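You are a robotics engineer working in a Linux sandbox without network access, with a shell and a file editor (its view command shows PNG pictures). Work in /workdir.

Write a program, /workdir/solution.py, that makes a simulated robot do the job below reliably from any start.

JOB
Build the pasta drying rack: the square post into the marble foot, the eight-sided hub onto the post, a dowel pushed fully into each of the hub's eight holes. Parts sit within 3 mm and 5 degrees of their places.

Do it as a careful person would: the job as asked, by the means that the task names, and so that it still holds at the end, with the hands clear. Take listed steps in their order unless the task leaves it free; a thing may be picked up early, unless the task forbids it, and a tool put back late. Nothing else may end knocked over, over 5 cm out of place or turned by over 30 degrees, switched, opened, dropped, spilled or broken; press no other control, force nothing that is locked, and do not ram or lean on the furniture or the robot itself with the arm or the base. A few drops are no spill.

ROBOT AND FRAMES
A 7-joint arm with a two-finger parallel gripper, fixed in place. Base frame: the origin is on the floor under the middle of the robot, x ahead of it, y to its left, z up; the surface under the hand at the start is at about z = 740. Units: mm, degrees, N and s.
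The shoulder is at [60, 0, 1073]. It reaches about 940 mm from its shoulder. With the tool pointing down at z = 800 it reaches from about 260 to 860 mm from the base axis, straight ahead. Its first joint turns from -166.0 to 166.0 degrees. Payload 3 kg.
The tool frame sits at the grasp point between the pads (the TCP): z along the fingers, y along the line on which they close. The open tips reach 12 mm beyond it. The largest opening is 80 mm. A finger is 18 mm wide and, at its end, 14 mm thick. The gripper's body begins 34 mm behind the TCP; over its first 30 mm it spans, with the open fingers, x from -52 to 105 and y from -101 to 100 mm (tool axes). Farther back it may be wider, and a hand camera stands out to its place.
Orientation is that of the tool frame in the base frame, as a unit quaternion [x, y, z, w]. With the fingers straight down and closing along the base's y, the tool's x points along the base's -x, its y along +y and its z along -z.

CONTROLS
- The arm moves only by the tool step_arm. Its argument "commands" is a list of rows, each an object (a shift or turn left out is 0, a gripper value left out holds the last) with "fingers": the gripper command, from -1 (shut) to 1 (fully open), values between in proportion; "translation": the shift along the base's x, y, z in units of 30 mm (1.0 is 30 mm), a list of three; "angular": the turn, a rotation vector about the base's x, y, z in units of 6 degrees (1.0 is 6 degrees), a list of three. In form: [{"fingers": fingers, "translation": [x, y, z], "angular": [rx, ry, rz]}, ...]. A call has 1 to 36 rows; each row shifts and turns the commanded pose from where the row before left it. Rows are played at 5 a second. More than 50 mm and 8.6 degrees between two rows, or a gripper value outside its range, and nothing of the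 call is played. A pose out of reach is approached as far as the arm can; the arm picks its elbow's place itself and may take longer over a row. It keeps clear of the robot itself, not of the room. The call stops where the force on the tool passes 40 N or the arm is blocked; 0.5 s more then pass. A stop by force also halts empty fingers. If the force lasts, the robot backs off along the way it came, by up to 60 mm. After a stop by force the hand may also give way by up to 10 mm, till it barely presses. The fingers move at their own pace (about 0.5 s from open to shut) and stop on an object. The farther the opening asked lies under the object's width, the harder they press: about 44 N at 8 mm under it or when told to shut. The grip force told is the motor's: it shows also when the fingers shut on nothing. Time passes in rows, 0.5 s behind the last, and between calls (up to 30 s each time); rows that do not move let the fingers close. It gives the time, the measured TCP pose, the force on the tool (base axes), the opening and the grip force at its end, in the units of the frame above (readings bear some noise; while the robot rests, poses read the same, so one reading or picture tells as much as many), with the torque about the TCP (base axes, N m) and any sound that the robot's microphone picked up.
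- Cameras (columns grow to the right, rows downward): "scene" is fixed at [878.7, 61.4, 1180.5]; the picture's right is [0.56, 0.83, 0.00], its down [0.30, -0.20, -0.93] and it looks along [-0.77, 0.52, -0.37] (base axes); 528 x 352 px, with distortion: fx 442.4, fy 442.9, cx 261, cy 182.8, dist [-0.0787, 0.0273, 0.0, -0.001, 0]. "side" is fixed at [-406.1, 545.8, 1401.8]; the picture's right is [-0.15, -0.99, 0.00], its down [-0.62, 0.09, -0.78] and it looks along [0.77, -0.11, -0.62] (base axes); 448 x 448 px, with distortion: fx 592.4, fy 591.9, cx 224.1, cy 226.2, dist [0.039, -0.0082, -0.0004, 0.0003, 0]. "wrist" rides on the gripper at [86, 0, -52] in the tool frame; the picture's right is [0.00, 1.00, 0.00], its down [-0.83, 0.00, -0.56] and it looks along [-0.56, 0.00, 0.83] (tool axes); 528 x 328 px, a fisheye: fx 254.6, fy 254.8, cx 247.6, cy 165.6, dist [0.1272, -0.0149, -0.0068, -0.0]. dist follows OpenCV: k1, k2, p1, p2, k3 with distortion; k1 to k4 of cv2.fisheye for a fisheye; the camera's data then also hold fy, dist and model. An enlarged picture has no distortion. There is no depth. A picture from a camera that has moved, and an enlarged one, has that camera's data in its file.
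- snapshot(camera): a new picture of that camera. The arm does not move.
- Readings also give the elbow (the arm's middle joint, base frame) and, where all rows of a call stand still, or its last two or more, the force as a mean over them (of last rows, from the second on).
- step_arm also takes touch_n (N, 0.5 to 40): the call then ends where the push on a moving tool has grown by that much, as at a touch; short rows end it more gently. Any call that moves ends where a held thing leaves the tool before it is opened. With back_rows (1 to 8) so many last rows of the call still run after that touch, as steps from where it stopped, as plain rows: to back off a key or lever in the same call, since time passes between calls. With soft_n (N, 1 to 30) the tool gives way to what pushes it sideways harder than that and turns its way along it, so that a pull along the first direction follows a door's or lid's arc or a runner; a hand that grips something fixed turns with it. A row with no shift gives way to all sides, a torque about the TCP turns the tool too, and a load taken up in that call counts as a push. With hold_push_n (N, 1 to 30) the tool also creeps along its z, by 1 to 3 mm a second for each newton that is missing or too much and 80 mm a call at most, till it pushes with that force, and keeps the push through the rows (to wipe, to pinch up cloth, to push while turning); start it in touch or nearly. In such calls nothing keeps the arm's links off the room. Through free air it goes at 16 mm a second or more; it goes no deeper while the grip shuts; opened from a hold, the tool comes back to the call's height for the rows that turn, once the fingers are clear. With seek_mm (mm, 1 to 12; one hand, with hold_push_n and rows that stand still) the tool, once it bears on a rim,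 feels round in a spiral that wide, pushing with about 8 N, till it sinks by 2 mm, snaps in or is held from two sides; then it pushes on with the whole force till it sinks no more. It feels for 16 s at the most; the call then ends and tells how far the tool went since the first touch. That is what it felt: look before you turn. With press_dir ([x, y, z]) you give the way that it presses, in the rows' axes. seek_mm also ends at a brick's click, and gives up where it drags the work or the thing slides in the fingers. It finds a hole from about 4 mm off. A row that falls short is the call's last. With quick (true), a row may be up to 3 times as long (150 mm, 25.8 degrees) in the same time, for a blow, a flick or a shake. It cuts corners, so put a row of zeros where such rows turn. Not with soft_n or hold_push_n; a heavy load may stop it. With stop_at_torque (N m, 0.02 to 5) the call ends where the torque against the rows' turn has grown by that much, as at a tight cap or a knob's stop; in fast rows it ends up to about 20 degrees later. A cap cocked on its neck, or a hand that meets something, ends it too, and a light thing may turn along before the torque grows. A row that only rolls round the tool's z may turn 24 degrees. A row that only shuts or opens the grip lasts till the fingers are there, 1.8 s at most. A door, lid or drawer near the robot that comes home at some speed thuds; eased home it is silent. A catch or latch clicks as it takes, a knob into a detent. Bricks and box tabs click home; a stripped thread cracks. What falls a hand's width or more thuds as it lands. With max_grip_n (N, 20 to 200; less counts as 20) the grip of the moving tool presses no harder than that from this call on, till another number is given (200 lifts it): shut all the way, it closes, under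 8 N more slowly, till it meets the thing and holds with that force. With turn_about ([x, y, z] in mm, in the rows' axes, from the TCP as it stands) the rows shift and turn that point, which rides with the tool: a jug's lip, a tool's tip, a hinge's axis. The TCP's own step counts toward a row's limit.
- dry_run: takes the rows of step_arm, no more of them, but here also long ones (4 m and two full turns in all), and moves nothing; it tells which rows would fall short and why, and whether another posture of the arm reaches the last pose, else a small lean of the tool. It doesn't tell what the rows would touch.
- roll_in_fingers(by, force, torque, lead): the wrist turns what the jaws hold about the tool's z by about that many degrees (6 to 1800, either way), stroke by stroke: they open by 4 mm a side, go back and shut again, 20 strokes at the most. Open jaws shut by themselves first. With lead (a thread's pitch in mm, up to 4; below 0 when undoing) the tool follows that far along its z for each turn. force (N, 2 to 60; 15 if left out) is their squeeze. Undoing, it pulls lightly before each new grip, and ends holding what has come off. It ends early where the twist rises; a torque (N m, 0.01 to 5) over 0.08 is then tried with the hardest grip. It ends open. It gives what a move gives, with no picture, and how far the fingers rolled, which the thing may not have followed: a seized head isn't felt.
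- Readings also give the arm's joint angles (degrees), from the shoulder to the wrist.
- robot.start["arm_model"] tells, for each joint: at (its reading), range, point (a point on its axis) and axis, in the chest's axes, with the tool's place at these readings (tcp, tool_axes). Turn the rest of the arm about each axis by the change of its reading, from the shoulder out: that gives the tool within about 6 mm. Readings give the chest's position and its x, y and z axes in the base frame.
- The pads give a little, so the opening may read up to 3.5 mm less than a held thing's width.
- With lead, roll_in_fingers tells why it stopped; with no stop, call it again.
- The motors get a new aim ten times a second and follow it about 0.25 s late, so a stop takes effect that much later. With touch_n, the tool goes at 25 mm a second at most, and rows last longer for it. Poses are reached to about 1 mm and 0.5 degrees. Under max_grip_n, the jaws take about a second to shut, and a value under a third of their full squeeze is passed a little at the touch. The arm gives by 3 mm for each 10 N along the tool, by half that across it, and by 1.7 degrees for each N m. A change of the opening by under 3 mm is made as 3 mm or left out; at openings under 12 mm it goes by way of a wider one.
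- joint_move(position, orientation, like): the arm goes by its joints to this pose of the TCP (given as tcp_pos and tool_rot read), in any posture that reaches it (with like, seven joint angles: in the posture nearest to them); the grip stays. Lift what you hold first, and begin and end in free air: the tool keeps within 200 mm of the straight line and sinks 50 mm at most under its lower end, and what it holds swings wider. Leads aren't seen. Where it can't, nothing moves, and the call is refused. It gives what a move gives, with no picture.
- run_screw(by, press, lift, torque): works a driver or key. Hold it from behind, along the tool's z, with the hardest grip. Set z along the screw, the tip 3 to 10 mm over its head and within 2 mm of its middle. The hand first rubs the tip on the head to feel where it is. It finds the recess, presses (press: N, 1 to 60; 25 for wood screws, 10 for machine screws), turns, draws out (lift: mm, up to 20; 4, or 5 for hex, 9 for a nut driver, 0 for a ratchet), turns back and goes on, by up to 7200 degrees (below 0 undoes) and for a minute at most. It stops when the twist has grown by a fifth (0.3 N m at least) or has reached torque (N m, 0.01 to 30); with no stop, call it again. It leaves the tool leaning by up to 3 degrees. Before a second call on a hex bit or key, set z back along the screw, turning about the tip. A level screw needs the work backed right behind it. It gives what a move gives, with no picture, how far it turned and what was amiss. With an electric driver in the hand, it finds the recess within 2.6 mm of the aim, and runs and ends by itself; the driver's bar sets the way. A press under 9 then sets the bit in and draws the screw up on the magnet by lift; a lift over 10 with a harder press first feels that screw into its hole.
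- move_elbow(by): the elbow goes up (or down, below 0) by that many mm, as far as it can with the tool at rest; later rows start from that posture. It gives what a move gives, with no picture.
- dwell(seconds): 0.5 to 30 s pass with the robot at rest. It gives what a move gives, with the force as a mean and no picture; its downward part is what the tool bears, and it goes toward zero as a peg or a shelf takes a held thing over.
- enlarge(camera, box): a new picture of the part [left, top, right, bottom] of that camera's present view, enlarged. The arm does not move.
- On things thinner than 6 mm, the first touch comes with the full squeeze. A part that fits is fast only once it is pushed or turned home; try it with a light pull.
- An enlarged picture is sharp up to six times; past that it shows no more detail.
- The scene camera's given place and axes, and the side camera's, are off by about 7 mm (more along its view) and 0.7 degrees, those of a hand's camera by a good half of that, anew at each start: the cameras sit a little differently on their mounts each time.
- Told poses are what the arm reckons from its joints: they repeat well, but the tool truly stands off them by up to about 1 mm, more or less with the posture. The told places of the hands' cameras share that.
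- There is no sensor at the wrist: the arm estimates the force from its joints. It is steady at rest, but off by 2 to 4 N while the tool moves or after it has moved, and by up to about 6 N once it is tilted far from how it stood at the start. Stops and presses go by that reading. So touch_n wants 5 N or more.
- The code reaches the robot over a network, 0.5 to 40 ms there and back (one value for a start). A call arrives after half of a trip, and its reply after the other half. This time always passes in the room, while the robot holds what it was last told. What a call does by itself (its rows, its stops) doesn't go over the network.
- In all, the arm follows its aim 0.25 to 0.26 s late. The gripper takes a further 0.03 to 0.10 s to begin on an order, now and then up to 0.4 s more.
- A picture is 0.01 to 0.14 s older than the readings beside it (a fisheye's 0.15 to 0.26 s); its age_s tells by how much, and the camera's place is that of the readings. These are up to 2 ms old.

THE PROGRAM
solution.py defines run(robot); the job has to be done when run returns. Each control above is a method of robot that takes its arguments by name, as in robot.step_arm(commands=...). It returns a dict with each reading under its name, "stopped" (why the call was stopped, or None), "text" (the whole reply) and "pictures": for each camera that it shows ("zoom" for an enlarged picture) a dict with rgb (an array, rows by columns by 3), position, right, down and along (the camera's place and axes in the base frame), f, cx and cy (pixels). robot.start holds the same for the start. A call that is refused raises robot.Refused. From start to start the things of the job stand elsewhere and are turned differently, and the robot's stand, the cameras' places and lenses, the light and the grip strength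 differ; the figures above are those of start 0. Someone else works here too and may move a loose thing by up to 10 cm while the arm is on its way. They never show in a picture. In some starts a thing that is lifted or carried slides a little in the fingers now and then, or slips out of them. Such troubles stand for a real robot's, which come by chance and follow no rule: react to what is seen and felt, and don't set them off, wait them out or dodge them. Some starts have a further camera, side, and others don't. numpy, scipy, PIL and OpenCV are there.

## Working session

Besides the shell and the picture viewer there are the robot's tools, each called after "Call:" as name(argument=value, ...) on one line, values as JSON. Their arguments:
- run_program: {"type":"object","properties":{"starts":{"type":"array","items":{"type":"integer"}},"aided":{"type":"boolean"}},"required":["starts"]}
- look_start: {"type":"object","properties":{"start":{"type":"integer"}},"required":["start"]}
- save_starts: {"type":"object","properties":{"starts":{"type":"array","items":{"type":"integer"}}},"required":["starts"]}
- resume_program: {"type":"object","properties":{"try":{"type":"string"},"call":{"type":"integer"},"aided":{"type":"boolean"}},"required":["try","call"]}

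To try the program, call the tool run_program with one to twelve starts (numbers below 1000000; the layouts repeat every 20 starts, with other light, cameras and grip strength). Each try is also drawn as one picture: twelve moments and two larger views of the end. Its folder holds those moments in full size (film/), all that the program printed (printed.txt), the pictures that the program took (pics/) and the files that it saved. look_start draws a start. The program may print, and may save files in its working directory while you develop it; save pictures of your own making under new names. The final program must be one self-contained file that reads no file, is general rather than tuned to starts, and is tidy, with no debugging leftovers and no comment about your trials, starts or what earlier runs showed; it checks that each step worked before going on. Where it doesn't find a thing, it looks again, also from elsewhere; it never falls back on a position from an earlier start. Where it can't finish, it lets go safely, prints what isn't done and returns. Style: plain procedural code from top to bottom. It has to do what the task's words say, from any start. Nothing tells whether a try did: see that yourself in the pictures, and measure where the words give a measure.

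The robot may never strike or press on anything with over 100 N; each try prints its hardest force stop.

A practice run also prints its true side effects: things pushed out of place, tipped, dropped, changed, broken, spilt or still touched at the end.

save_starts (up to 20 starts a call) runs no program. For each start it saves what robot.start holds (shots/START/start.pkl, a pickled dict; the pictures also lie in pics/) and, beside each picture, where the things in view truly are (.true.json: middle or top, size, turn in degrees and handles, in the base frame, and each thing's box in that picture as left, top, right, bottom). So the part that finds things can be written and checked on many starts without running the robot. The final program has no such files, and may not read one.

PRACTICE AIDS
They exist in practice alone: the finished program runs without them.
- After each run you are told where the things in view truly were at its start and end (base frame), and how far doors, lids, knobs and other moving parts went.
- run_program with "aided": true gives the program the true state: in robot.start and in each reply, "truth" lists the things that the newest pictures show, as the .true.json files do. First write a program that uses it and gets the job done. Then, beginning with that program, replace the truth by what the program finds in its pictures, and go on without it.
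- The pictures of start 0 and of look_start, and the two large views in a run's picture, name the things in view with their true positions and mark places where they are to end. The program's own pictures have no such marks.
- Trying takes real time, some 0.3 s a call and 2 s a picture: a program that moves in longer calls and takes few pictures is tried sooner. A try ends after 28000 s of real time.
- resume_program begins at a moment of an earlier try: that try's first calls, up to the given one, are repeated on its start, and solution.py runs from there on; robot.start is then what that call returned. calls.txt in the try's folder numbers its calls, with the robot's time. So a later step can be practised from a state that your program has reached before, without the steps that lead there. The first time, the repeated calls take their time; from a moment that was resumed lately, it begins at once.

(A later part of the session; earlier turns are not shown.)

View /workdir/tmp/m_scene0.png

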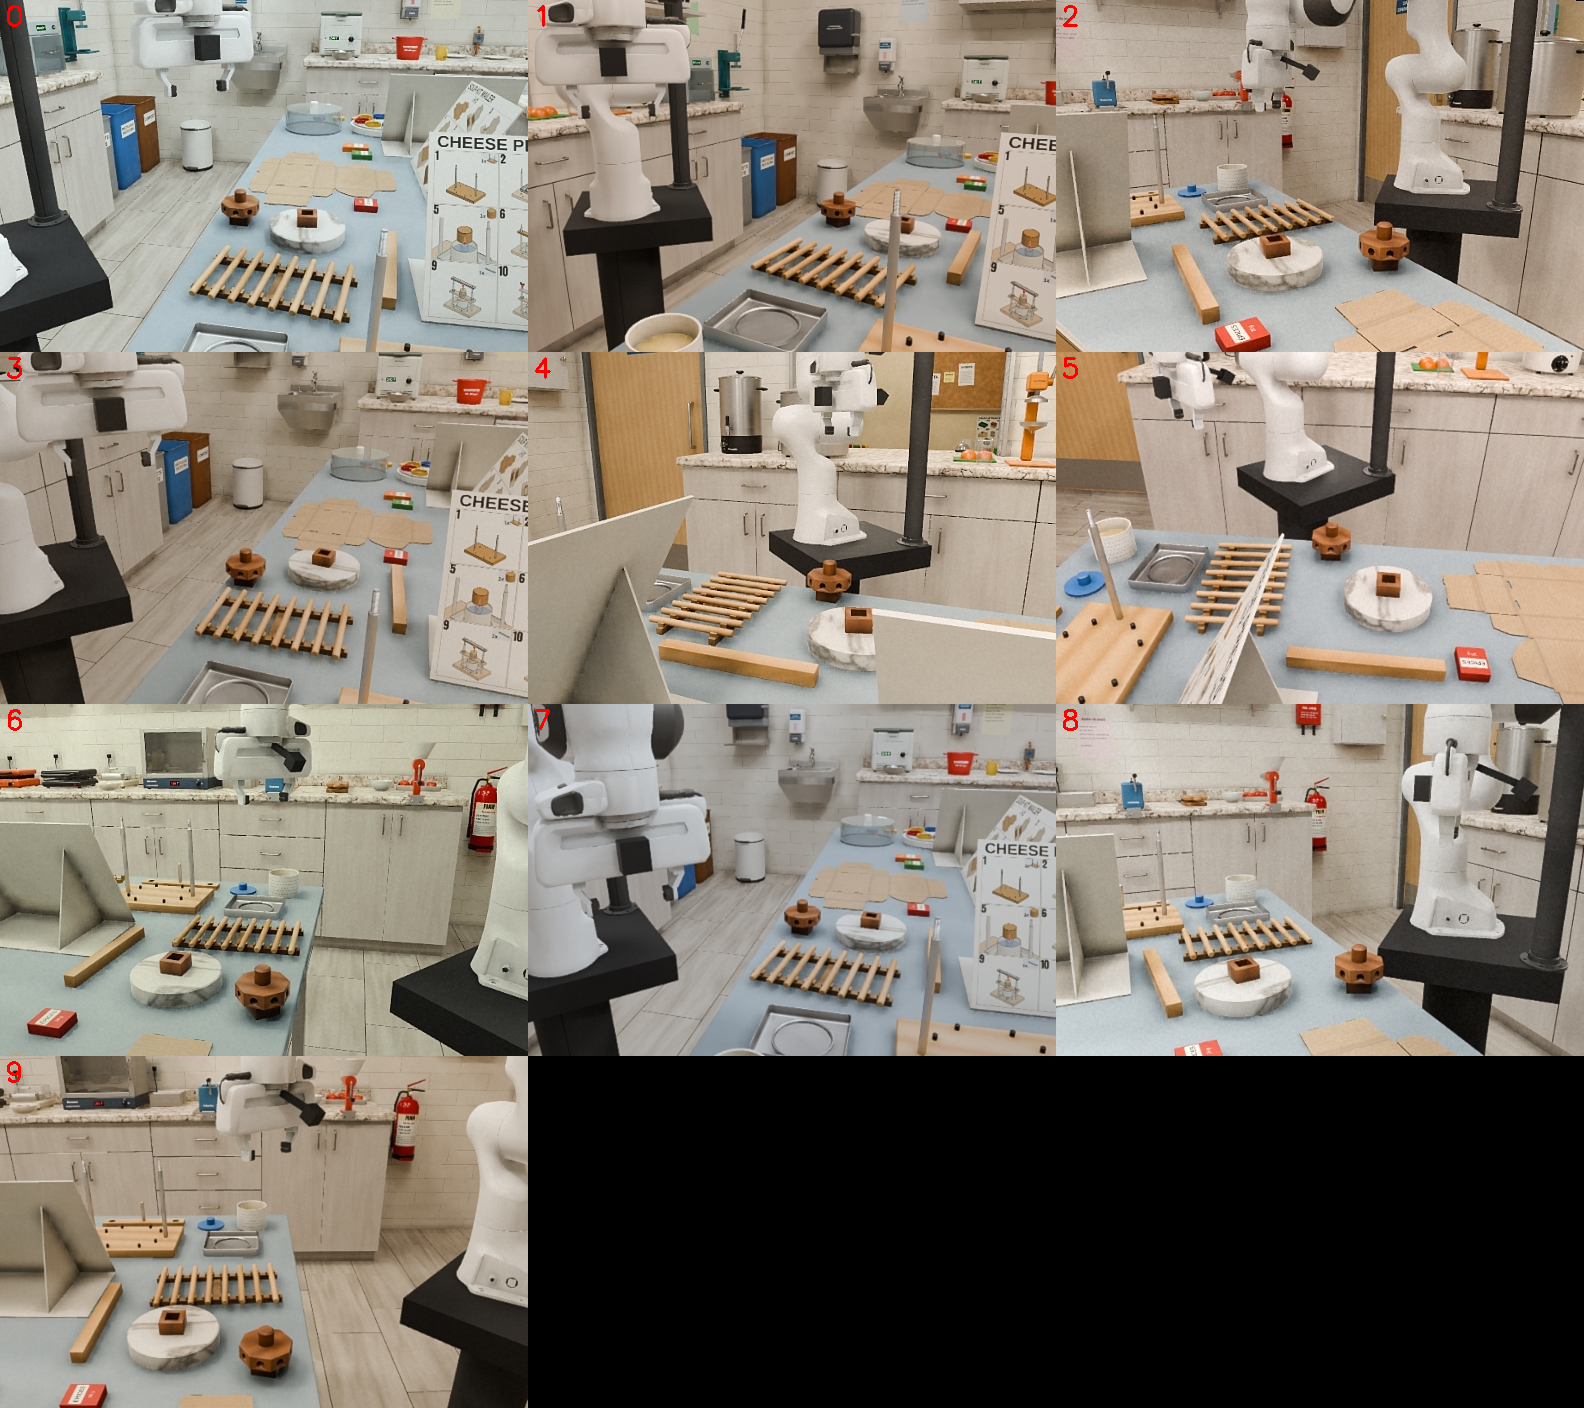

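View /workdir/tmp/m_wrist0.png

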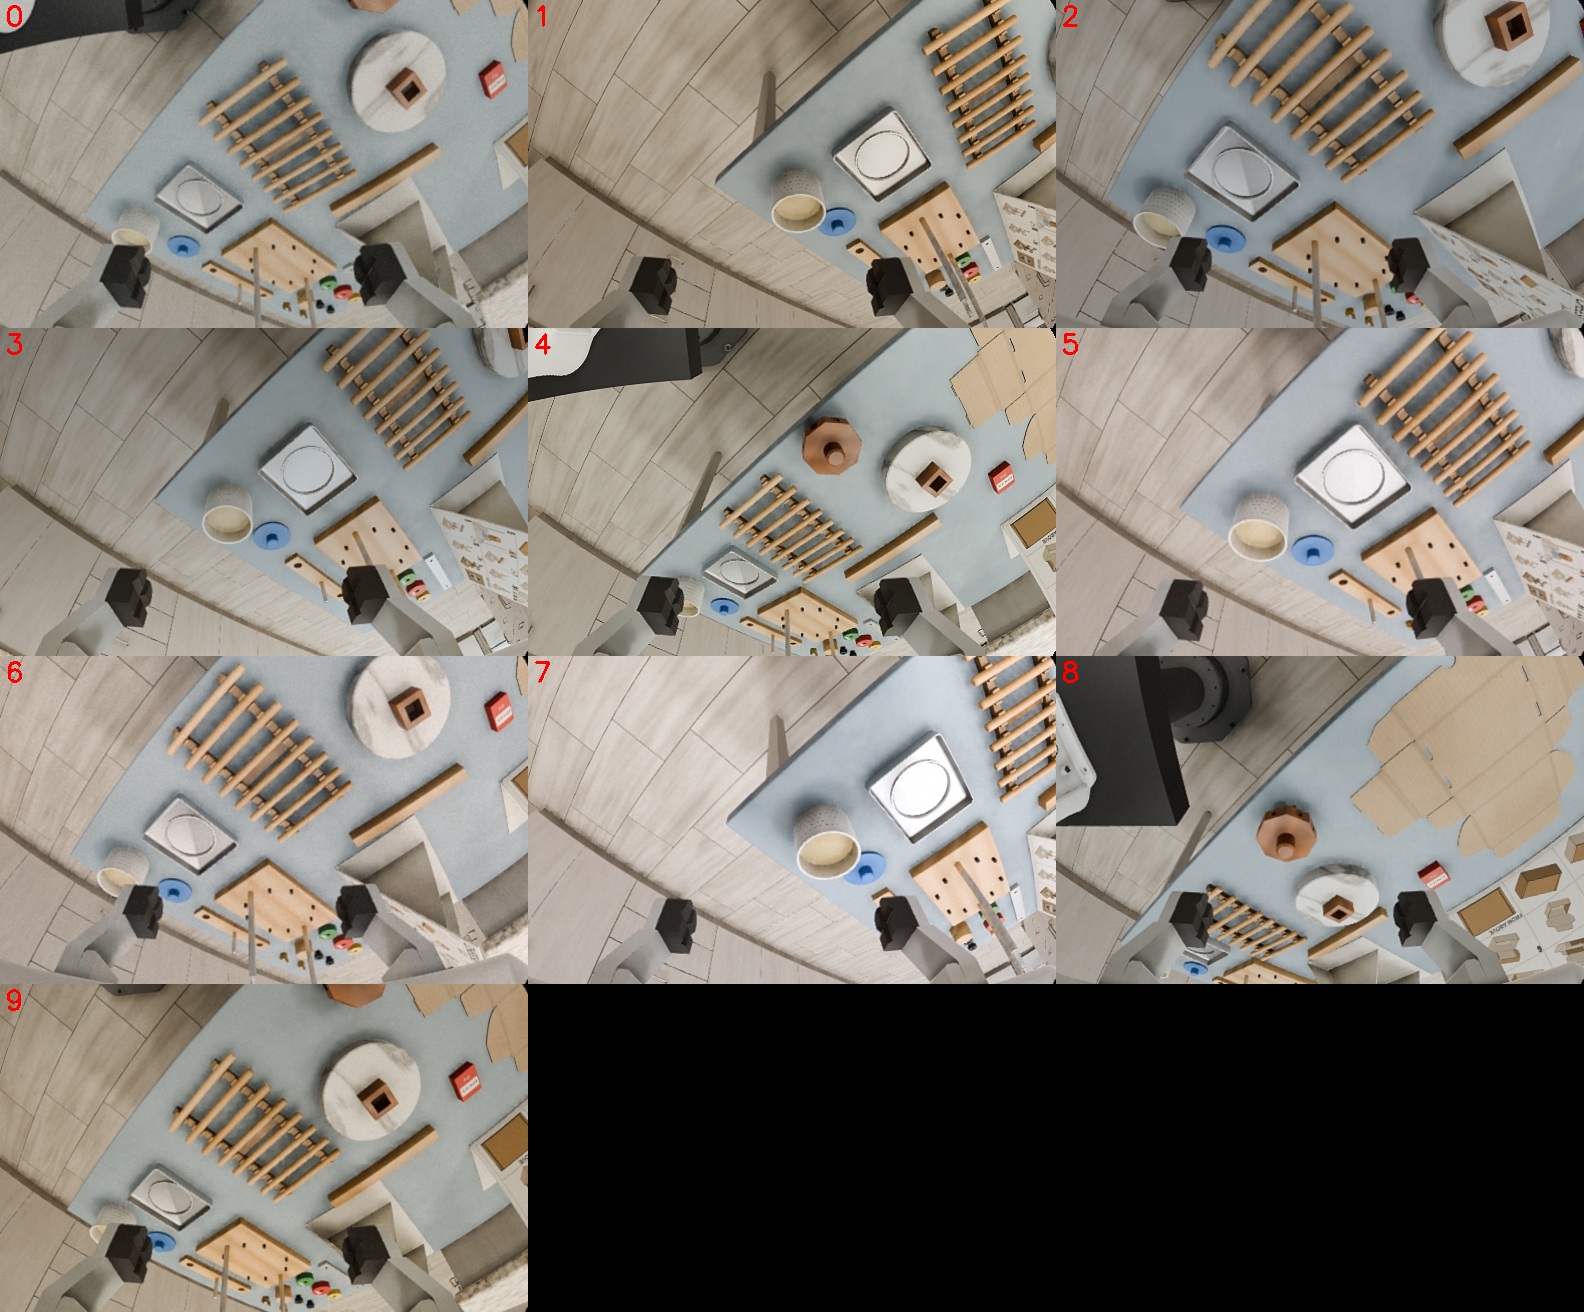

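```bash
cd /workdir; cat > solution.py <<'E'
import numpy as np, time
from scipy.spatial.transform import Rotation as Rot
S={}
def upd(r):
    S['p']=np.array(r['tcp_pos']);S['R']=Rot.from_quat(r['tool_rot']).as_matrix();S['r']=r;return r
def move(robot,p,R,g=None,**kw):
    d=np.array(p)-S['p'];rv=Rot.from_matrix(R@S['R'].T).as_rotvec(degrees=True)
    n=int(max(1,np.ceil(np.linalg.norm(d)/40),np.ceil(np.linalg.norm(rv)/8)))
    row={'translation':list(d/n/30),'angular':list(rv/n/6)}
    if g is not None: row['fingers']=g
    t=time.time()
    r=upd(robot.step_arm(commands=[row]*n,**kw))
    print('move',np.round(p),'->',r['tcp_pos'],r['stopped'],list(r['pictures']),round(time.time()-t,1))
    return r
def tool(z,x):
    z=np.array(z,float);z/=np.linalg.norm(z);x=np.array(x,float);x-=z*(x@z);x/=np.linalg.norm(x)
    return np.column_stack([x,np.cross(z,x),z])
def run(robot):
    upd(robot.start)
    print([k for k in dir(robot) if not k.startswith('_')])
    r=robot.enlarge(camera='scene',box=[210,178,270,238]);print(r['text']);print({k:v for k,v in r['pictures']['zoom'].items() if k!='rgb'},r['pictures']['zoom']['rgb'].shape)
    r=robot.enlarge(camera='side',box=[138,322,218,402])
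    r=robot.enlarge(camera='side',box=[60,260,180,360])
    r=robot.enlarge(camera='scene',box=[180,235,280,315])
    hub=np.array([97,537,779.]);foot=np.array([235,616,795.])
    R=tool([0,0,-1],[-.7,-.7,0])
    r=move(robot,hub+[0,0,130],R);print(r['text'])
    r=robot.enlarge(camera='wrist',box=[160,80,360,280]);print({k:v for k,v in r['pictures']['zoom'].items() if k!='rgb'},r['pictures']['zoom']['rgb'].shape)
    r=move(robot,foot+[-60,-60,100],R)
    r=robot.enlarge(camera='wrist',box=[200,180,300,280])
    r=move(robot,foot+[86*.7,86*.7,100],R)
    r=robot.enlarge(camera='wrist',box=[200,0,300,80])
    r=robot.dry_run(commands=[{'translation':[15,0,0]}]);print(r)
E
```

```text
(no output)
```

Call:
run_program(starts=[0], aided=true)

```text
start 0: the program ran to its end; ended at 5 s after 11 calls; force stops 0; side effects: none; picture: runs/003_start0/film.png
truly, at the start (base frame, mm): marble foot middle [235.0, 616.0, 767.0], turned -130.0 degrees; square post middle [430.0, 653.0, 752.0], turned -49.0 degrees; eight-sided hub middle [97.0, 537.0, 779.0], turned 43.0 degrees; dowel middle [259.0, 375.0, 758.0], turned 38.0 degrees; dowel middle [286.0, 395.0, 758.0], turned 38.0 degrees; dowel middle [313.0, 416.0, 758.0], turned 38.0 degrees; dowel middle [340.0, 437.0, 758.0], turned 38.0 degrees; dowel middle [367.0, 458.0, 758.0], turned 38.0 degrees; dowel middle [394.0, 479.0, 758.0], turned 38.0 degrees; dowel middle [421.0, 499.0, 758.0], turned 38.0 degrees; dowel middle [448.0, 520.0, 758.0], turned 38.0 degrees; dowel rest middle [354.0, 448.0, 749.0], turned -52.0 degrees; whey pan middle [474.0, 290.0, 751.0], turned 45.0 degrees
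truly, at the end (base frame, mm): marble foot middle [235.0, 616.0, 767.0], turned -130.0 degrees; square post middle [430.0, 653.0, 752.0], turned -49.0 degrees; eight-sided hub middle [97.0, 537.0, 779.0], turned 43.0 degrees; dowel middle [259.0, 375.0, 758.0], turned 38.0 degrees; dowel middle [286.0, 395.0, 758.0], turned 38.0 degrees; dowel middle [313.0, 416.0, 758.0], turned 38.0 degrees; dowel middle [340.0, 437.0, 758.0], turned 38.0 degrees; dowel middle [367.0, 458.0, 758.0], turned 38.0 degrees; dowel middle [394.0, 479.0, 758.0], turned 38.0 degrees; dowel middle [421.0, 499.0, 758.0], turned 38.0 degrees; dowel middle [448.0, 520.0, 758.0], turned 38.0 degrees; spice box middle [208.0, 824.0, 749.0], turned -45.0 degrees; dowel rest middle [354.0, 448.0, 749.0], turned -52.0 degrees; brown mailer right inner wall middle [61.0, 695.0, 741.0], turned to 0.0 degrees (shut 90.0, open 0.0); brown mailer right back ear middle [72.0, 806.0, 741.0], turned to 0.0 degrees (shut 90.0, open 0.0); brown mailer right wall top middle [38.0, 717.0, 741.0], turned to 0.0 degrees (shut 90.0, open 0.0)
truly, parts that move: brown mailer right inner wall turns from 90 (shut) to 0 (open) degrees: 0 at the start, 0 to 0 on the way, 0 at the end; brown mailer right wall top turns from 90 (shut) to 0 (open) degrees: 0 at the start, 0 to 0 on the way, 0 at the end; brown mailer right front ear turns from 90 (shut) to 0 (open) degrees: -0 at the start, -0 to -0 on the way, -0 at the end; brown mailer right outer wall turns from 90 (shut) to 0 (open) degrees: -0 at the start, -0 to -0 on the way, -0 at the end; brown mailer right back ear turns from 90 (shut) to 0 (open) degrees: 0 at the start, 0 to 0 on the way, 0 at the end
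reaches the last pose from here)', 'truth': [{'name': 'marble foot', 'centre': [235.0, 616.0, 767.0], 'size': [160.0, 160.0, 55.0], 'yaw': -130.0, 'tilt': 0, 'foot_top_z': [740.0, 795.0]}, {'name': 'square post', 'centre': [430.0, 653.0, 752.0], 'size': [24.0, 24.0, 240.0], 'yaw': -49.0, 'tilt': 90, 'foot_top_z': [740.0, 764.0]}, {'name': 'eight-sided hub', 'centre': [97.0, 537.0, 779.0], 'size': [80.0, 80.0, 78.0], 'yaw': 43.0, 'tilt': 0, 'foot_top_z': [740.0, 818.0]}, {'name': 'dowel', 'centre': [259.0, 375.0, 758.0], 'size': [12.0, 12.0, 160.0], 'yaw': 38.0, 'tilt': 90, 'foot_top_z': [751.0, 765.0]}, {'name': 'dowel', 'centre': [286.0, 395.0, 758.0], 'size': [12.0, 12.0, 160.0], 'yaw': 38.0, 'tilt': 90, 'foot_top_z': [751.0, 765.0]}, {'name': 'dowel', 'centre': [313.0, 416.0, 758.0], 'size': [12.0, 12.0, 160.0], 'yaw': 38.0, 'tilt': 90, 'foot_top_z': [751.0, 765.0]}, {'name': 'dowel', 'centre': [340.0, 437.0, 758.0], 'size': [12.0, 12.0, 160.0], 'yaw': 38.0, 'tilt': 90, 'foot_top_z': [751.0, 765.0]}, {'name': 'dowel', 'centre': [367.0, 458.0, 758.0], 'size': [12.0, 12.0, 160.0], 'yaw': 38.0, 'tilt': 90, 'foot_top_z': [751.0, 765.0]}, {'name': 'dowel', 'centre': [394.0, 479.0, 758.0], 'size': [12.0, 12.0, 160.0], 'yaw': 38.0, 'tilt': 90, 'foot_top_z': [751.0, 765.0]}, {'name': 'dowel', 'centre': [421.0, 499.0, 758.0], 'size': [12.0, 12.0, 160.0], 'yaw': 38.0, 'tilt': 90, 'foot_top_z': [751.0, 765.0]}, {'name': 'dowel', 'centre': [448.0, 520.0, 758.0], 'size': [12.0, 12.0, 160.0], 'yaw': 38.0, 'tilt': 90, 'foot_top_z': [751.0, 765.0]}, {'name': 'spice box', 'centre': [208.0, 824.0, 749.0], 'size': [45.0, 55.0, 18.0], 'yaw': -45.0, 'tilt': 0, 'foot_top_z': [740.0, 758.0]}, {'name': 'dowel rest', 'centre': [354.0, 448.0, 749.0], 'size': [112.0, 270.0, 19.0], 'yaw': -52.0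, 'tilt': 0, 'foot_top_z': [740.0, 759.0]}, {'name': 'brown mailer right inner wall', 'centre': [61.0, 695.0, 741.0], 'handles': [[75.0, 680.0, 741.0]], 'moves': 'turns', 'axis': [-0.71, -0.71, 0.0], 'pivot': [40.0, 715.0, 741.0], 'now': 0.0, 'shut_open': [90.0, 0.0]}, {'name': 'brown mailer right back ear', 'centre': [72.0, 806.0, 741.0], 'handles': [[84.0, 789.0, 741.0]], 'moves': 'turns', 'axis': [-0.71, -0.71, 0.0], 'pivot': [55.0, 826.0, 741.0], 'now': 0.0, 'shut_open': [90.0, 0.0]}, {'name': 'brown mailer right wall top', 'centre': [38.0, 717.0, 741.0], 'moves': 'turns', 'axis': [-0.71, -0.71, 0.0], 'pivot': [36.0, 720.0, 741.0], 'now': 0.0, 'shut_open': [90.0, 0.0]}], 'pictures': {}}
```

```bash
cd /workdir/runs/003_start0; ls -R . | head -70; cat calls.txt; cut -c1-700 printed.txt
```

```text
.:
calls.txt
film
film.png
pics
printed.txt
solution.py

./film:
00_0s.png
01_0s.png
02_0s.png
03_0s.png
04_0s.png
05_0s.png
06_5s.png
07_5s.png
08_5s.png
09_5s.png
10_5s.png
11_5s.png

./pics:
000_scene.json
000_scene.png
000_side.json
000_side.png
000_wrist.json
000_wrist.png
001_zoom.json
001_zoom.png
002_zoom.json
002_zoom.png
003_zoom.json
003_zoom.png
004_zoom.json
004_zoom.png
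006_zoom.json
006_zoom.png
008_zoom.json
008_zoom.png
010_zoom.json
010_zoom.png
1 0.0 s enlarge
2 0.1 s enlarge
3 0.1 s enlarge
4 0.1 s enlarge
5 2.2 s step_arm
6 2.2 s enlarge
7 3.3 s step_arm
8 3.3 s enlarge
9 4.8 s step_arm
10 4.9 s enlarge
11 4.9 s dry_run
['Refused', 'start']
5.90 times; it has an f, cx and cy of its own
{'position': array([ 878.7,   61.4, 1180.5]), 'right': array([0.5551, 0.8318, 0.    ]), 'down': array([ 0.3048, -0.2034, -0.9305]), 'along': array([-0.774 ,  0.5164, -0.3664]), 'f': 2608.4, 'cx': 388.0, 'cy': 28.5, 'age_s': 0.025} (354, 528, 3)
move [ 97. 537. 909.] -> [95.9, 536.9, 908.5] None [] 3.2
t: 2.2
tcp_pos: [95.9, 536.9, 908.5]
tool_rot: [-0.382, 0.924, -0.002, 0.001]
wrist_force: [0.3, -1.6, -0.2]
torque: [0.33, -0.15, 0.07]
opening: 80.0
grip_force: 0.1
joint angles: [76.5, 12.3, 9.6, 129.4, -3.6, 38.7, 43.8]
elbow: [81.0, 146.2, 1364.8]
joints allow a turn about the tool's z of: [80.0, -290.0]
chest position: [-0.2, -0.3, 1073.0]
chest axes: [[1.0, 0.0001, 0.0], [-0.0001, 1.0, 0.0], [0.0, 0.0, 1.0]]
{'position': array([ 34.3, 475.5, 960.5]), 'right': array([-0.7068,  0.7074, -0.0035]), 'down': array([0.583 , 0.5852, 0.5636]), 'along': array([ 0.4007,  0.3963, -0.8261]), 'f': 619.5, 'cx': 228.5, 'cy': 223.0, 'age_s': 0.198} (528, 528, 3)
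move [175. 556. 895.] -> [176.6, 556.3, 895.6] None [] 2.0
move [295. 676. 895.] -> [295.0, 676.8, 895.3] None [] 2.6
{'stopped': None, 'text': 'would fall short: row 1 (row 1: the arm is stretched; short by 243.0 mm and 0.0 degrees; no clear posture reaches the last pose from here)', 'would fall short': 'row 1 (row 1: the arm is stretched; short by 243.0 mm and 0.0 degrees; no clear posture reaches the last pose from here)', 'truth': [{'name': 'marble foot', 'centre': [235.0, 616.0, 767.0], 'size': [160.0, 160.0, 55.0], 'yaw': -130.0, 'tilt': 0, 'foot_top_z': [740.0, 795.0]}, {'name': 'square post', 'centre': [430.0, 653.0, 752.0], 'size': [24.0, 24.0, 240.0], 'yaw': -49.0, 'tilt': 90, 'foot_top_z': [740.0, 764.0]}, {'name': 'eight-sided hub', 'centre': [97.0, 537.0, 779.0], 'size': [80.0, 80.0, 78.0], 'ya
```

```bash
cd /workdir; cat > mont.py <<'E'
import sys,cv2,numpy as np
out,cols=sys.argv[1],int(sys.argv[2]); fs=sys.argv[3:]
import os
sc=float(os.environ.get('SC',1))
ims=[cv2.imread(f) for f in fs]
ims=[cv2.resize(i,None,fx=sc,fy=sc,interpolation=cv2.INTER_AREA) for i in ims]
H=max(i.shape[0] for i in ims);W=max(i.shape[1] for i in ims)
M=np.zeros((H*((len(ims)+cols-1)//cols),W*cols,3),np.uint8)
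for k,im in enumerate(ims):
    cv2.putText(im,os.path.basename(fs[k])[:-4],(3,14),0,0.5,(0,0,255),1)
    M[k//cols*H:k//cols*H+im.shape[0],k%cols*W:k%cols*W+im.shape[1]]=im
cv2.imwrite(out,M)
E
python3 mont.py tmp/a.png 3 runs/003_start0/pics/00[1-8]_zoom.png
```

```text
(no output)
```

View /workdir/tmp/a.png

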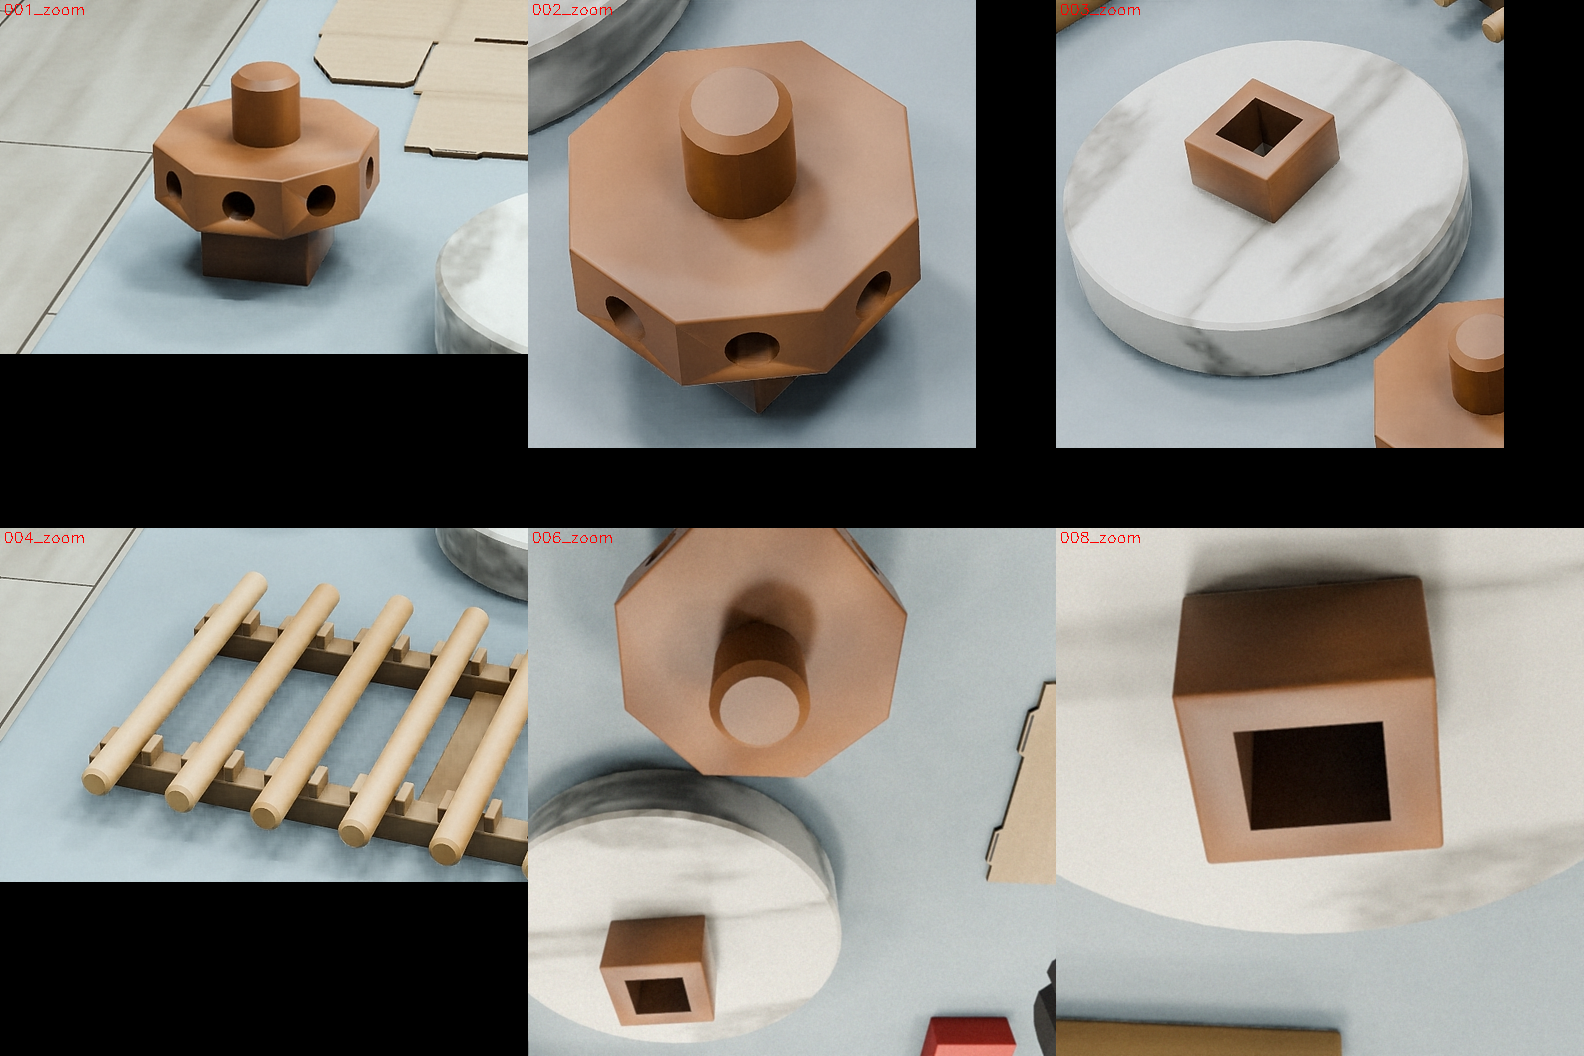

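```bash
cd /workdir; cat > base.py <<'E'
import numpy as np, time, pickle
from scipy.spatial.transform import Rotation as Rot
S={}
LOG=[]
def upd(r):
    S['p']=np.array(r['tcp_pos']);S['R']=Rot.from_quat(r['tool_rot']).as_matrix();S['r']=r;return r
def move(robot,p,R,g=None,rest=0,**kw):
    d=np.array(p)-S['p'];rv=Rot.from_matrix(R@S['R'].T).as_rotvec(degrees=True)
    n=int(max(1,np.ceil(np.linalg.norm(d)/40),np.ceil(np.linalg.norm(rv)/8)))
    row={'translation':list(d/n/30),'angular':list(rv/n/6)}
    if g is not None: row['fingers']=g
    r=upd(robot.step_arm(commands=[row]*n+[{}]*rest,**kw))
    print('move',np.round(p,1),'->',r['tcp_pos'],round(Rot.from_matrix(R@S['R'].T).magnitude()*57.3,2),r['stopped'],r['wrist_force'],r['torque'],r['opening'],r['joint angles'])
    return r
def tool(z,x):
    z=np.array(z,float);z/=np.linalg.norm(z);x=np.array(x,float);x-=z*(x@z);x/=np.linalg.norm(x)
    return np.column_stack([x,np.cross(z,x),z])
def px(cam,P):
    import cv2
    d=np.atleast_2d(P)-cam['position'];c=np.stack([d@cam['right'],d@cam['down'],d@cam['along']],1)
    if cam.get('model')=='fisheye':
        r=np.hypot(c[:,0],c[:,1]);t=np.arctan2(r,c[:,2]);k=cam['dist']
        s=t*(1+k[0]*t**2+k[1]*t**4+k[2]*t**6+k[3]*t**8)/np.maximum(r,1e-9);u=c[:,:2]*s[:,None]
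    else:
        u=c[:,:2]/c[:,2:]
        if 'dist' in cam:
            r2=(u**2).sum(1);k=cam['dist'];u=u*(1+k[0]*r2+k[1]*r2**2)[:,None]
    return u*[cam['f'],cam.get('fy',cam['f'])]+[cam['cx'],cam['cy']]
def wcam(robot):
    c=dict(robot.start['pictures']['wrist']);R0=Rot.from_quat(robot.start['tool_rot']).as_matrix()
    if 'mount' not in S: S['mount']={k:R0.T@(c[k]-(np.array(robot.start['tcp_pos']) if k=='position' else 0)) for k in('position','right','down','along')}
    for k in S['mount']: c[k]=S['R']@S['mount'][k]+(S['p'] if k=='position' else 0)
    return c
def zoom(robot,name,P,rad,tag=''):
    cam=wcam(robot) if name=='wrist' else robot.start['pictures'][name]
    u=px(cam,P)[0];h=max(rad*cam['f']/np.linalg.norm(np.array(P)-cam['position']),15)
    H,W=cam['rgb'].shape[:2]
    box=[int(max(0,u[0]-h)),int(max(0,u[1]-h)),int(min(W,u[0]+h)),int(min(H,u[1]+h))]
    try: r=robot.enlarge(camera=name,box=box)
    except robot.Refused as e: print('refused',e);return
    z=r['pictures']['zoom'];LOG.append(dict(tag=tag,name=name,pic=z,p=S['p'],R=S['R'],q=S['r']['joint angles'],box=box));return z
def dump(): pickle.dump(LOG,open('log.pkl','wb'))
def aim(P,dist,el,az,roll=0):
    "tool pose whose camera looks at P from dist, elevation el, azimuth az (camera->P)"
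    a=np.array([np.cos(np.radians(el))*np.cos(np.radians(az)),np.cos(np.radians(el))*np.sin(np.radians(az)),-np.sin(np.radians(el))])
    r=np.array([np.sin(np.radians(az)),-np.cos(np.radians(az)),0]);r=Rot.from_rotvec(a*np.radians(roll)).apply(r)
    C=np.column_stack([r,np.cross(a,r),a]);M=np.column_stack([[0,1,0],[-.829,0,-.559],[-.559,0,.829]])
    R=C@M.T
    return np.array(P)-a*dist-R@[86,0,-52],R
E
cat base.py > solution.py; cat >> solution.py <<'E'
def run(robot):
    upd(robot.start)
    hub=np.array([97,537,779.]);foot=np.array([235,616,795.])
    p=np.array([300,420,1000.])
    for yaw in (146.3,236.3):
        R=tool([0,0,-1],[np.cos(np.radians(yaw+90)),np.sin(np.radians(yaw+90)),0]) if yaw<200 else tool([0,0,-1],[np.cos(np.radians(146.3)),np.sin(np.radians(146.3)),0])
        move(robot,p+[0,0,100],R,g=0)
        zoom(robot,'scene',p+[0,0,180],150,'hand')
        zoom(robot,'scene',p+[0,0,120],50,'hand')
    r=robot.snapshot(camera='wrist')
    def down(az): return tool([0,0,-1],[np.cos(np.radians(az)),np.sin(np.radians(az)),0])
    for az,h in ((180,110),(230,110),(290,110),(350,110),(40,110),(300,60),(230,60)):
        R=down(az);move(robot,foot+[0,0,h],R,g=1,rest=2)
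        zoom(robot,'wrist',foot,45,'foot')
    for az,h in ((180,130),(230,130),(290,130),(350,130),(300,80),(230,80)):
        R=down(az);move(robot,hub+[0,0,h],R,g=1,rest=2)
        zoom(robot,'wrist',hub+[0,0,10],60,'hub')
    for el,az in((25,90),(20,60),(35,120)):
        p,R=aim(hub,220,el,az,180);print(p,R)
        move(robot,p,R,rest=2)
        zoom(robot,'wrist',hub,60,'hub')
    move(robot,hub+[0,0,200],down(230))
    for el,az in((90,60),(40,40)):
        p,R=aim(foot,200,el,az,180)
        move(robot,p,R,rest=2)
        zoom(robot,'wrist',foot,45,'foot')
    post=np.array([430,653,752.])+120*np.array([-np.cos(np.radians(49)),np.sin(np.radians(49)),0])
    move(robot,post+[0,0,120],down(180),rest=2)
    zoom(robot,'wrist',post,30,'post')
    move(robot,[340,437,860],down(220),rest=2)
    zoom(robot,'wrist',[340,437,758],100,'dowel')
    dump()
E
```

```text
(no output)
```

Call:
run_program(starts=[0])

```text
start 0: the program ran to its end; ended at 59 s after 48 calls; force stops 0; side effects: none; picture: runs/004_start0/film.png
truly, at the start (base frame, mm): marble foot middle [235.0, 616.0, 767.0], turned -130.0 degrees; square post middle [430.0, 653.0, 752.0], turned -49.0 degrees; eight-sided hub middle [97.0, 537.0, 779.0], turned 43.0 degrees; dowel middle [259.0, 375.0, 758.0], turned 38.0 degrees; dowel middle [286.0, 395.0, 758.0], turned 38.0 degrees; dowel middle [313.0, 416.0, 758.0], turned 38.0 degrees; dowel middle [340.0, 437.0, 758.0], turned 38.0 degrees; dowel middle [367.0, 458.0, 758.0], turned 38.0 degrees; dowel middle [394.0, 479.0, 758.0], turned 38.0 degrees; dowel middle [421.0, 499.0, 758.0], turned 38.0 degrees; dowel middle [448.0, 520.0, 758.0], turned 38.0 degrees; dowel rest middle [354.0, 448.0, 749.0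], turned -52.0 degrees; whey pan middle [474.0, 290.0, 751.0], turned 45.0 degrees
truly, at the end (base frame, mm): marble foot middle [235.0, 616.0, 767.0], turned -130.0 degrees; square post middle [430.0, 653.0, 752.0], turned -49.0 degrees; eight-sided hub middle [97.0, 537.0, 779.0], turned 43.0 degrees; dowel middle [259.0, 375.0, 758.0], turned 38.0 degrees; dowel middle [286.0, 395.0, 758.0], turned 38.0 degrees; dowel middle [313.0, 416.0, 758.0], turned 38.0 degrees; dowel middle [340.0, 437.0, 758.0], turned 38.0 degrees; dowel middle [367.0, 458.0, 758.0], turned 38.0 degrees; dowel middle [394.0, 479.0, 758.0], turned 38.0 degrees; dowel middle [421.0, 499.0, 758.0], turned 38.0 degrees; dowel middle [448.0, 520.0, 758.0], turned 38.0 degrees; dowel rest middle [354.0, 448.0, 749.0], turned -52.0 degrees; whey pan middle [474.0, 290.0, 751.0], turned 45.0 degrees; press base middle [675.0, 470.0, 856.0], turned 45.0 degrees; curd mould middle [544.0, 149.0, 773.0], turned 45.0 degrees; follower disc middle [629.0, 234.0, 754.0], turned 45.0 degrees
truly, parts that move: brown mailer right inner wall turns from 90 (shut) to 0 (open) degrees: 0 at the start, 0 to 0 on the way, 0 at the end; brown mailer right wall top turns from 90 (shut) to 0 (open) degrees: 0 at the start, 0 to 0 on the way, 0 at the end; brown mailer right back ear turns from 90 (shut) to 0 (open) degrees: 0 at the start, 0 to 0 on the way, 0 at the end; brown mailer right front ear turns from 90 (shut) to 0 (open) degrees: -0 at the start, -0 to -0 on the way, -0 at the end; brown mailer right outer wall turns from 90 (shut) to 0 (open) degrees: -0 at the start, -0 to -0 on the way, -0 at the end; brown mailer right lid wing turns from 90 (shut) to 0 (open) degrees: 0 at the start, 0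 to 0 on the way, 0 at the end
1, 6.4, 129.5, -2.2, 38.3, 87.6]
move [ 97. 537. 909.] -> [96.6, 536.8, 908.3] 0.17 None [0.8, -0.4, -0.3] [0.13, -0.01, 0.08] 80.0 [73.0, 12.3, 13.0, 129.5, -4.1, 38.5, 38.9]
move [ 97. 537. 909.] -> [97.1, 536.8, 908.8] 0.37 None [0.3, -0.4, 0.1] [-0.07, -0.13, 0.13] 80.0 [68.6, 12.6, 17.4, 129.3, -6.2, 39.0, -19.5]
move [ 97. 537. 909.] -> [97.6, 536.8, 909.4] 0.48 None [0.5, -1.3, -1.2] [0.17, 0.11, 0.13] 80.0 [59.8, 13.3, 26.0, 129.3, -8.6, 39.0, -78.1]
move [ 97. 537. 859.] -> [96.5, 536.6, 858.7] 0.34 None [1.4, -1.4, 0.0] [0.19, 0.05, 0.15] 80.0 [71.1, 18.7, 14.5, 129.9, -9.1, 32.3, -27.5]
move [ 97. 537. 859.] -> [98.0, 536.6, 858.5] 0.24 None [0.1, -0.9, 0.3] [0.15, 0.01, -0.02] 80.0 [81.0, 18.1, 4.7, 130.1, -2.6, 31.7, 37.7]
[ 97.         438.09672221 871.71059186] [[ 4.90485376e-17 -1.00000000e+00  9.99976494e-17]
 [-8.56976592e-01  9.47652981e-18  5.15085547e-01]
 [-5.15085547e-01 -1.10990693e-16 -8.56976592e-01]]
move [ 97.  438.1 871.7] -> [97.1, 437.8, 872.0] 0.27 None [0.5, -0.2, -0.4] [0.04, 0.08, 0.1] 80.0 [107.2, 9.6, -29.7, 163.1, -25.9, -24.1, 16.0]
[ 43.69640927 444.67547264 862.73781143] [[-4.04411437e-01 -8.66025404e-01  2.93907961e-01]
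 [-7.00461156e-01  5.00000000e-01  5.09063522e-01]
 [-5.87815923e-01  2.88331474e-16 -8.08822874e-01]]
move [ 43.7 444.7 862.7] -> [43.4, 445.1, 863.0] 0.33 None [0.5, -0.1, -0.5] [-0.06, 0.1, 0.11] 80.0 [139.3, 19.6, -25.2, 155.1, 58.7, -25.5, -3.3]
[137.65084472 466.59067157 887.4764836 ] [[ 4.66700429e-01 -8.66025404e-01 -1.79223908e-01]
 [-8.08348855e-01 -5.00000000e-01  3.10424915e-01]
 [-3.58447817e-01 -1.29231654e-16 -9.33400858e-01]]
move [137.7 466.6 887.5] -> [137.9, 466.5, 887.9] 0.18 None [0.3, -0.9, -1.0] [0.02, 0.02, 0.07] 80.0 [-8.2, 33.2, 74.8, 148.1, -53.7, 17.4, -8.4]
move [ 97. 537. 979.] -> [96.6, 536.3, 979.1] 0.47 None [0.1, -1.1, -1.0] [0.16, -0.06, -0.04] 80.0 [14.4, 16.5, 73.7, 126.3, -20.6, 50.9, 51.1]
move [256.1 652.6 903.8] -> [254.2, 650.9, 904.3] 0.61 None [0.0, -2.1, -0.3] [0.23, -0.11, 0.07] 80.0 [59.6, 74.0, 41.6, 29.0, -28.6, 115.5, 20.2]
move [191.9 579.9 897.3] -> [191.7, 580.0, 897.4] 0.27 None [0.6, -0.3, -0.8] [0.19, 0.09, 0.03] 80.0 [32.8, 26.4, 45.7, 123.1, -52.5, 35.0, 76.6]
move [351.3 743.6 872. ] -> [351.3, 743.6, 872.4] 0.58 None [0.4, -1.2, -0.7] [0.19, -0.08, 0.06] 80.0 [54.4, 70.1, 35.0, 42.4, -34.2, 74.7, 77.8]
move [340 437 860] -> [340.2, 438.0, 860.9] 0.42 None [0.8, 0.5, -1.7] [-0.05, 0.02, 0.17] 80.0 [0.9, 27.6, 54.4, 131.7, -38.1, 37.5, 44.1]
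```

```bash
cd /workdir; ls runs/004_start0/ runs/004_start0/pics | grep -v json | tr '\n' ' '; f=(runs/004_start0/pics/*zoom.png); python3 mont.py tmp/a.png 3 ${f[0]} ${f[1]} ${f[2]} ${f[3]} runs/004_start0/pics/007_wrist.png;  SC=0.75 python3 mont.py tmp/b.png 4 ${f[4]} ${f[9]} ${f[11]} ${f[15]} ${f[@]:17}
```

```text
runs/004_start0/: calls.txt film film.png log.pkl pics printed.txt solution.py  runs/004_start0/pics: 000_scene.png 000_side.png 000_wrist.png 002_zoom.png 003_zoom.png 006_zoom.png 007_zoom.png 008_wrist.png 010_zoom.png 012_zoom.png 015_zoom.png 017_zoom.png 019_zoom.png 022_zoom.png 024_zoom.png 027_zoom.png 029_zoom.png 031_zoom.png 034_zoom.png 036_zoom.png 039_zoom.png 041_zoom.png 043_zoom.png 046_zoom.png 049_zoom.png 052_zoom.png 054_zoom.png 056_zoom.png [ WARN:0@0.028] global loadsave.cpp:275 findDecoder imread_('runs/004_start0/pics/007_wrist.png'): can't open/read file: check file path/integrity
Traceback (most recent call last):
  File "/workdir/mont.py", line 6, in <module>
    ims=[cv2.resize(i,None,fx=sc,fy=sc,interpolation=cv2.INTER_AREA) for i in ims]
         ~~~~~~~~~~^^^^^^^^^^^^^^^^^^^^^^^^^^^^^^^^^^^^^^^^^^^^^^^^^
cv2.error: OpenCV(4.12.0) /io/opencv/modules/imgproc/src/resize.cpp:4208: error: (-215:Assertion failed) !ssize.empty() in function 'resize'
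```

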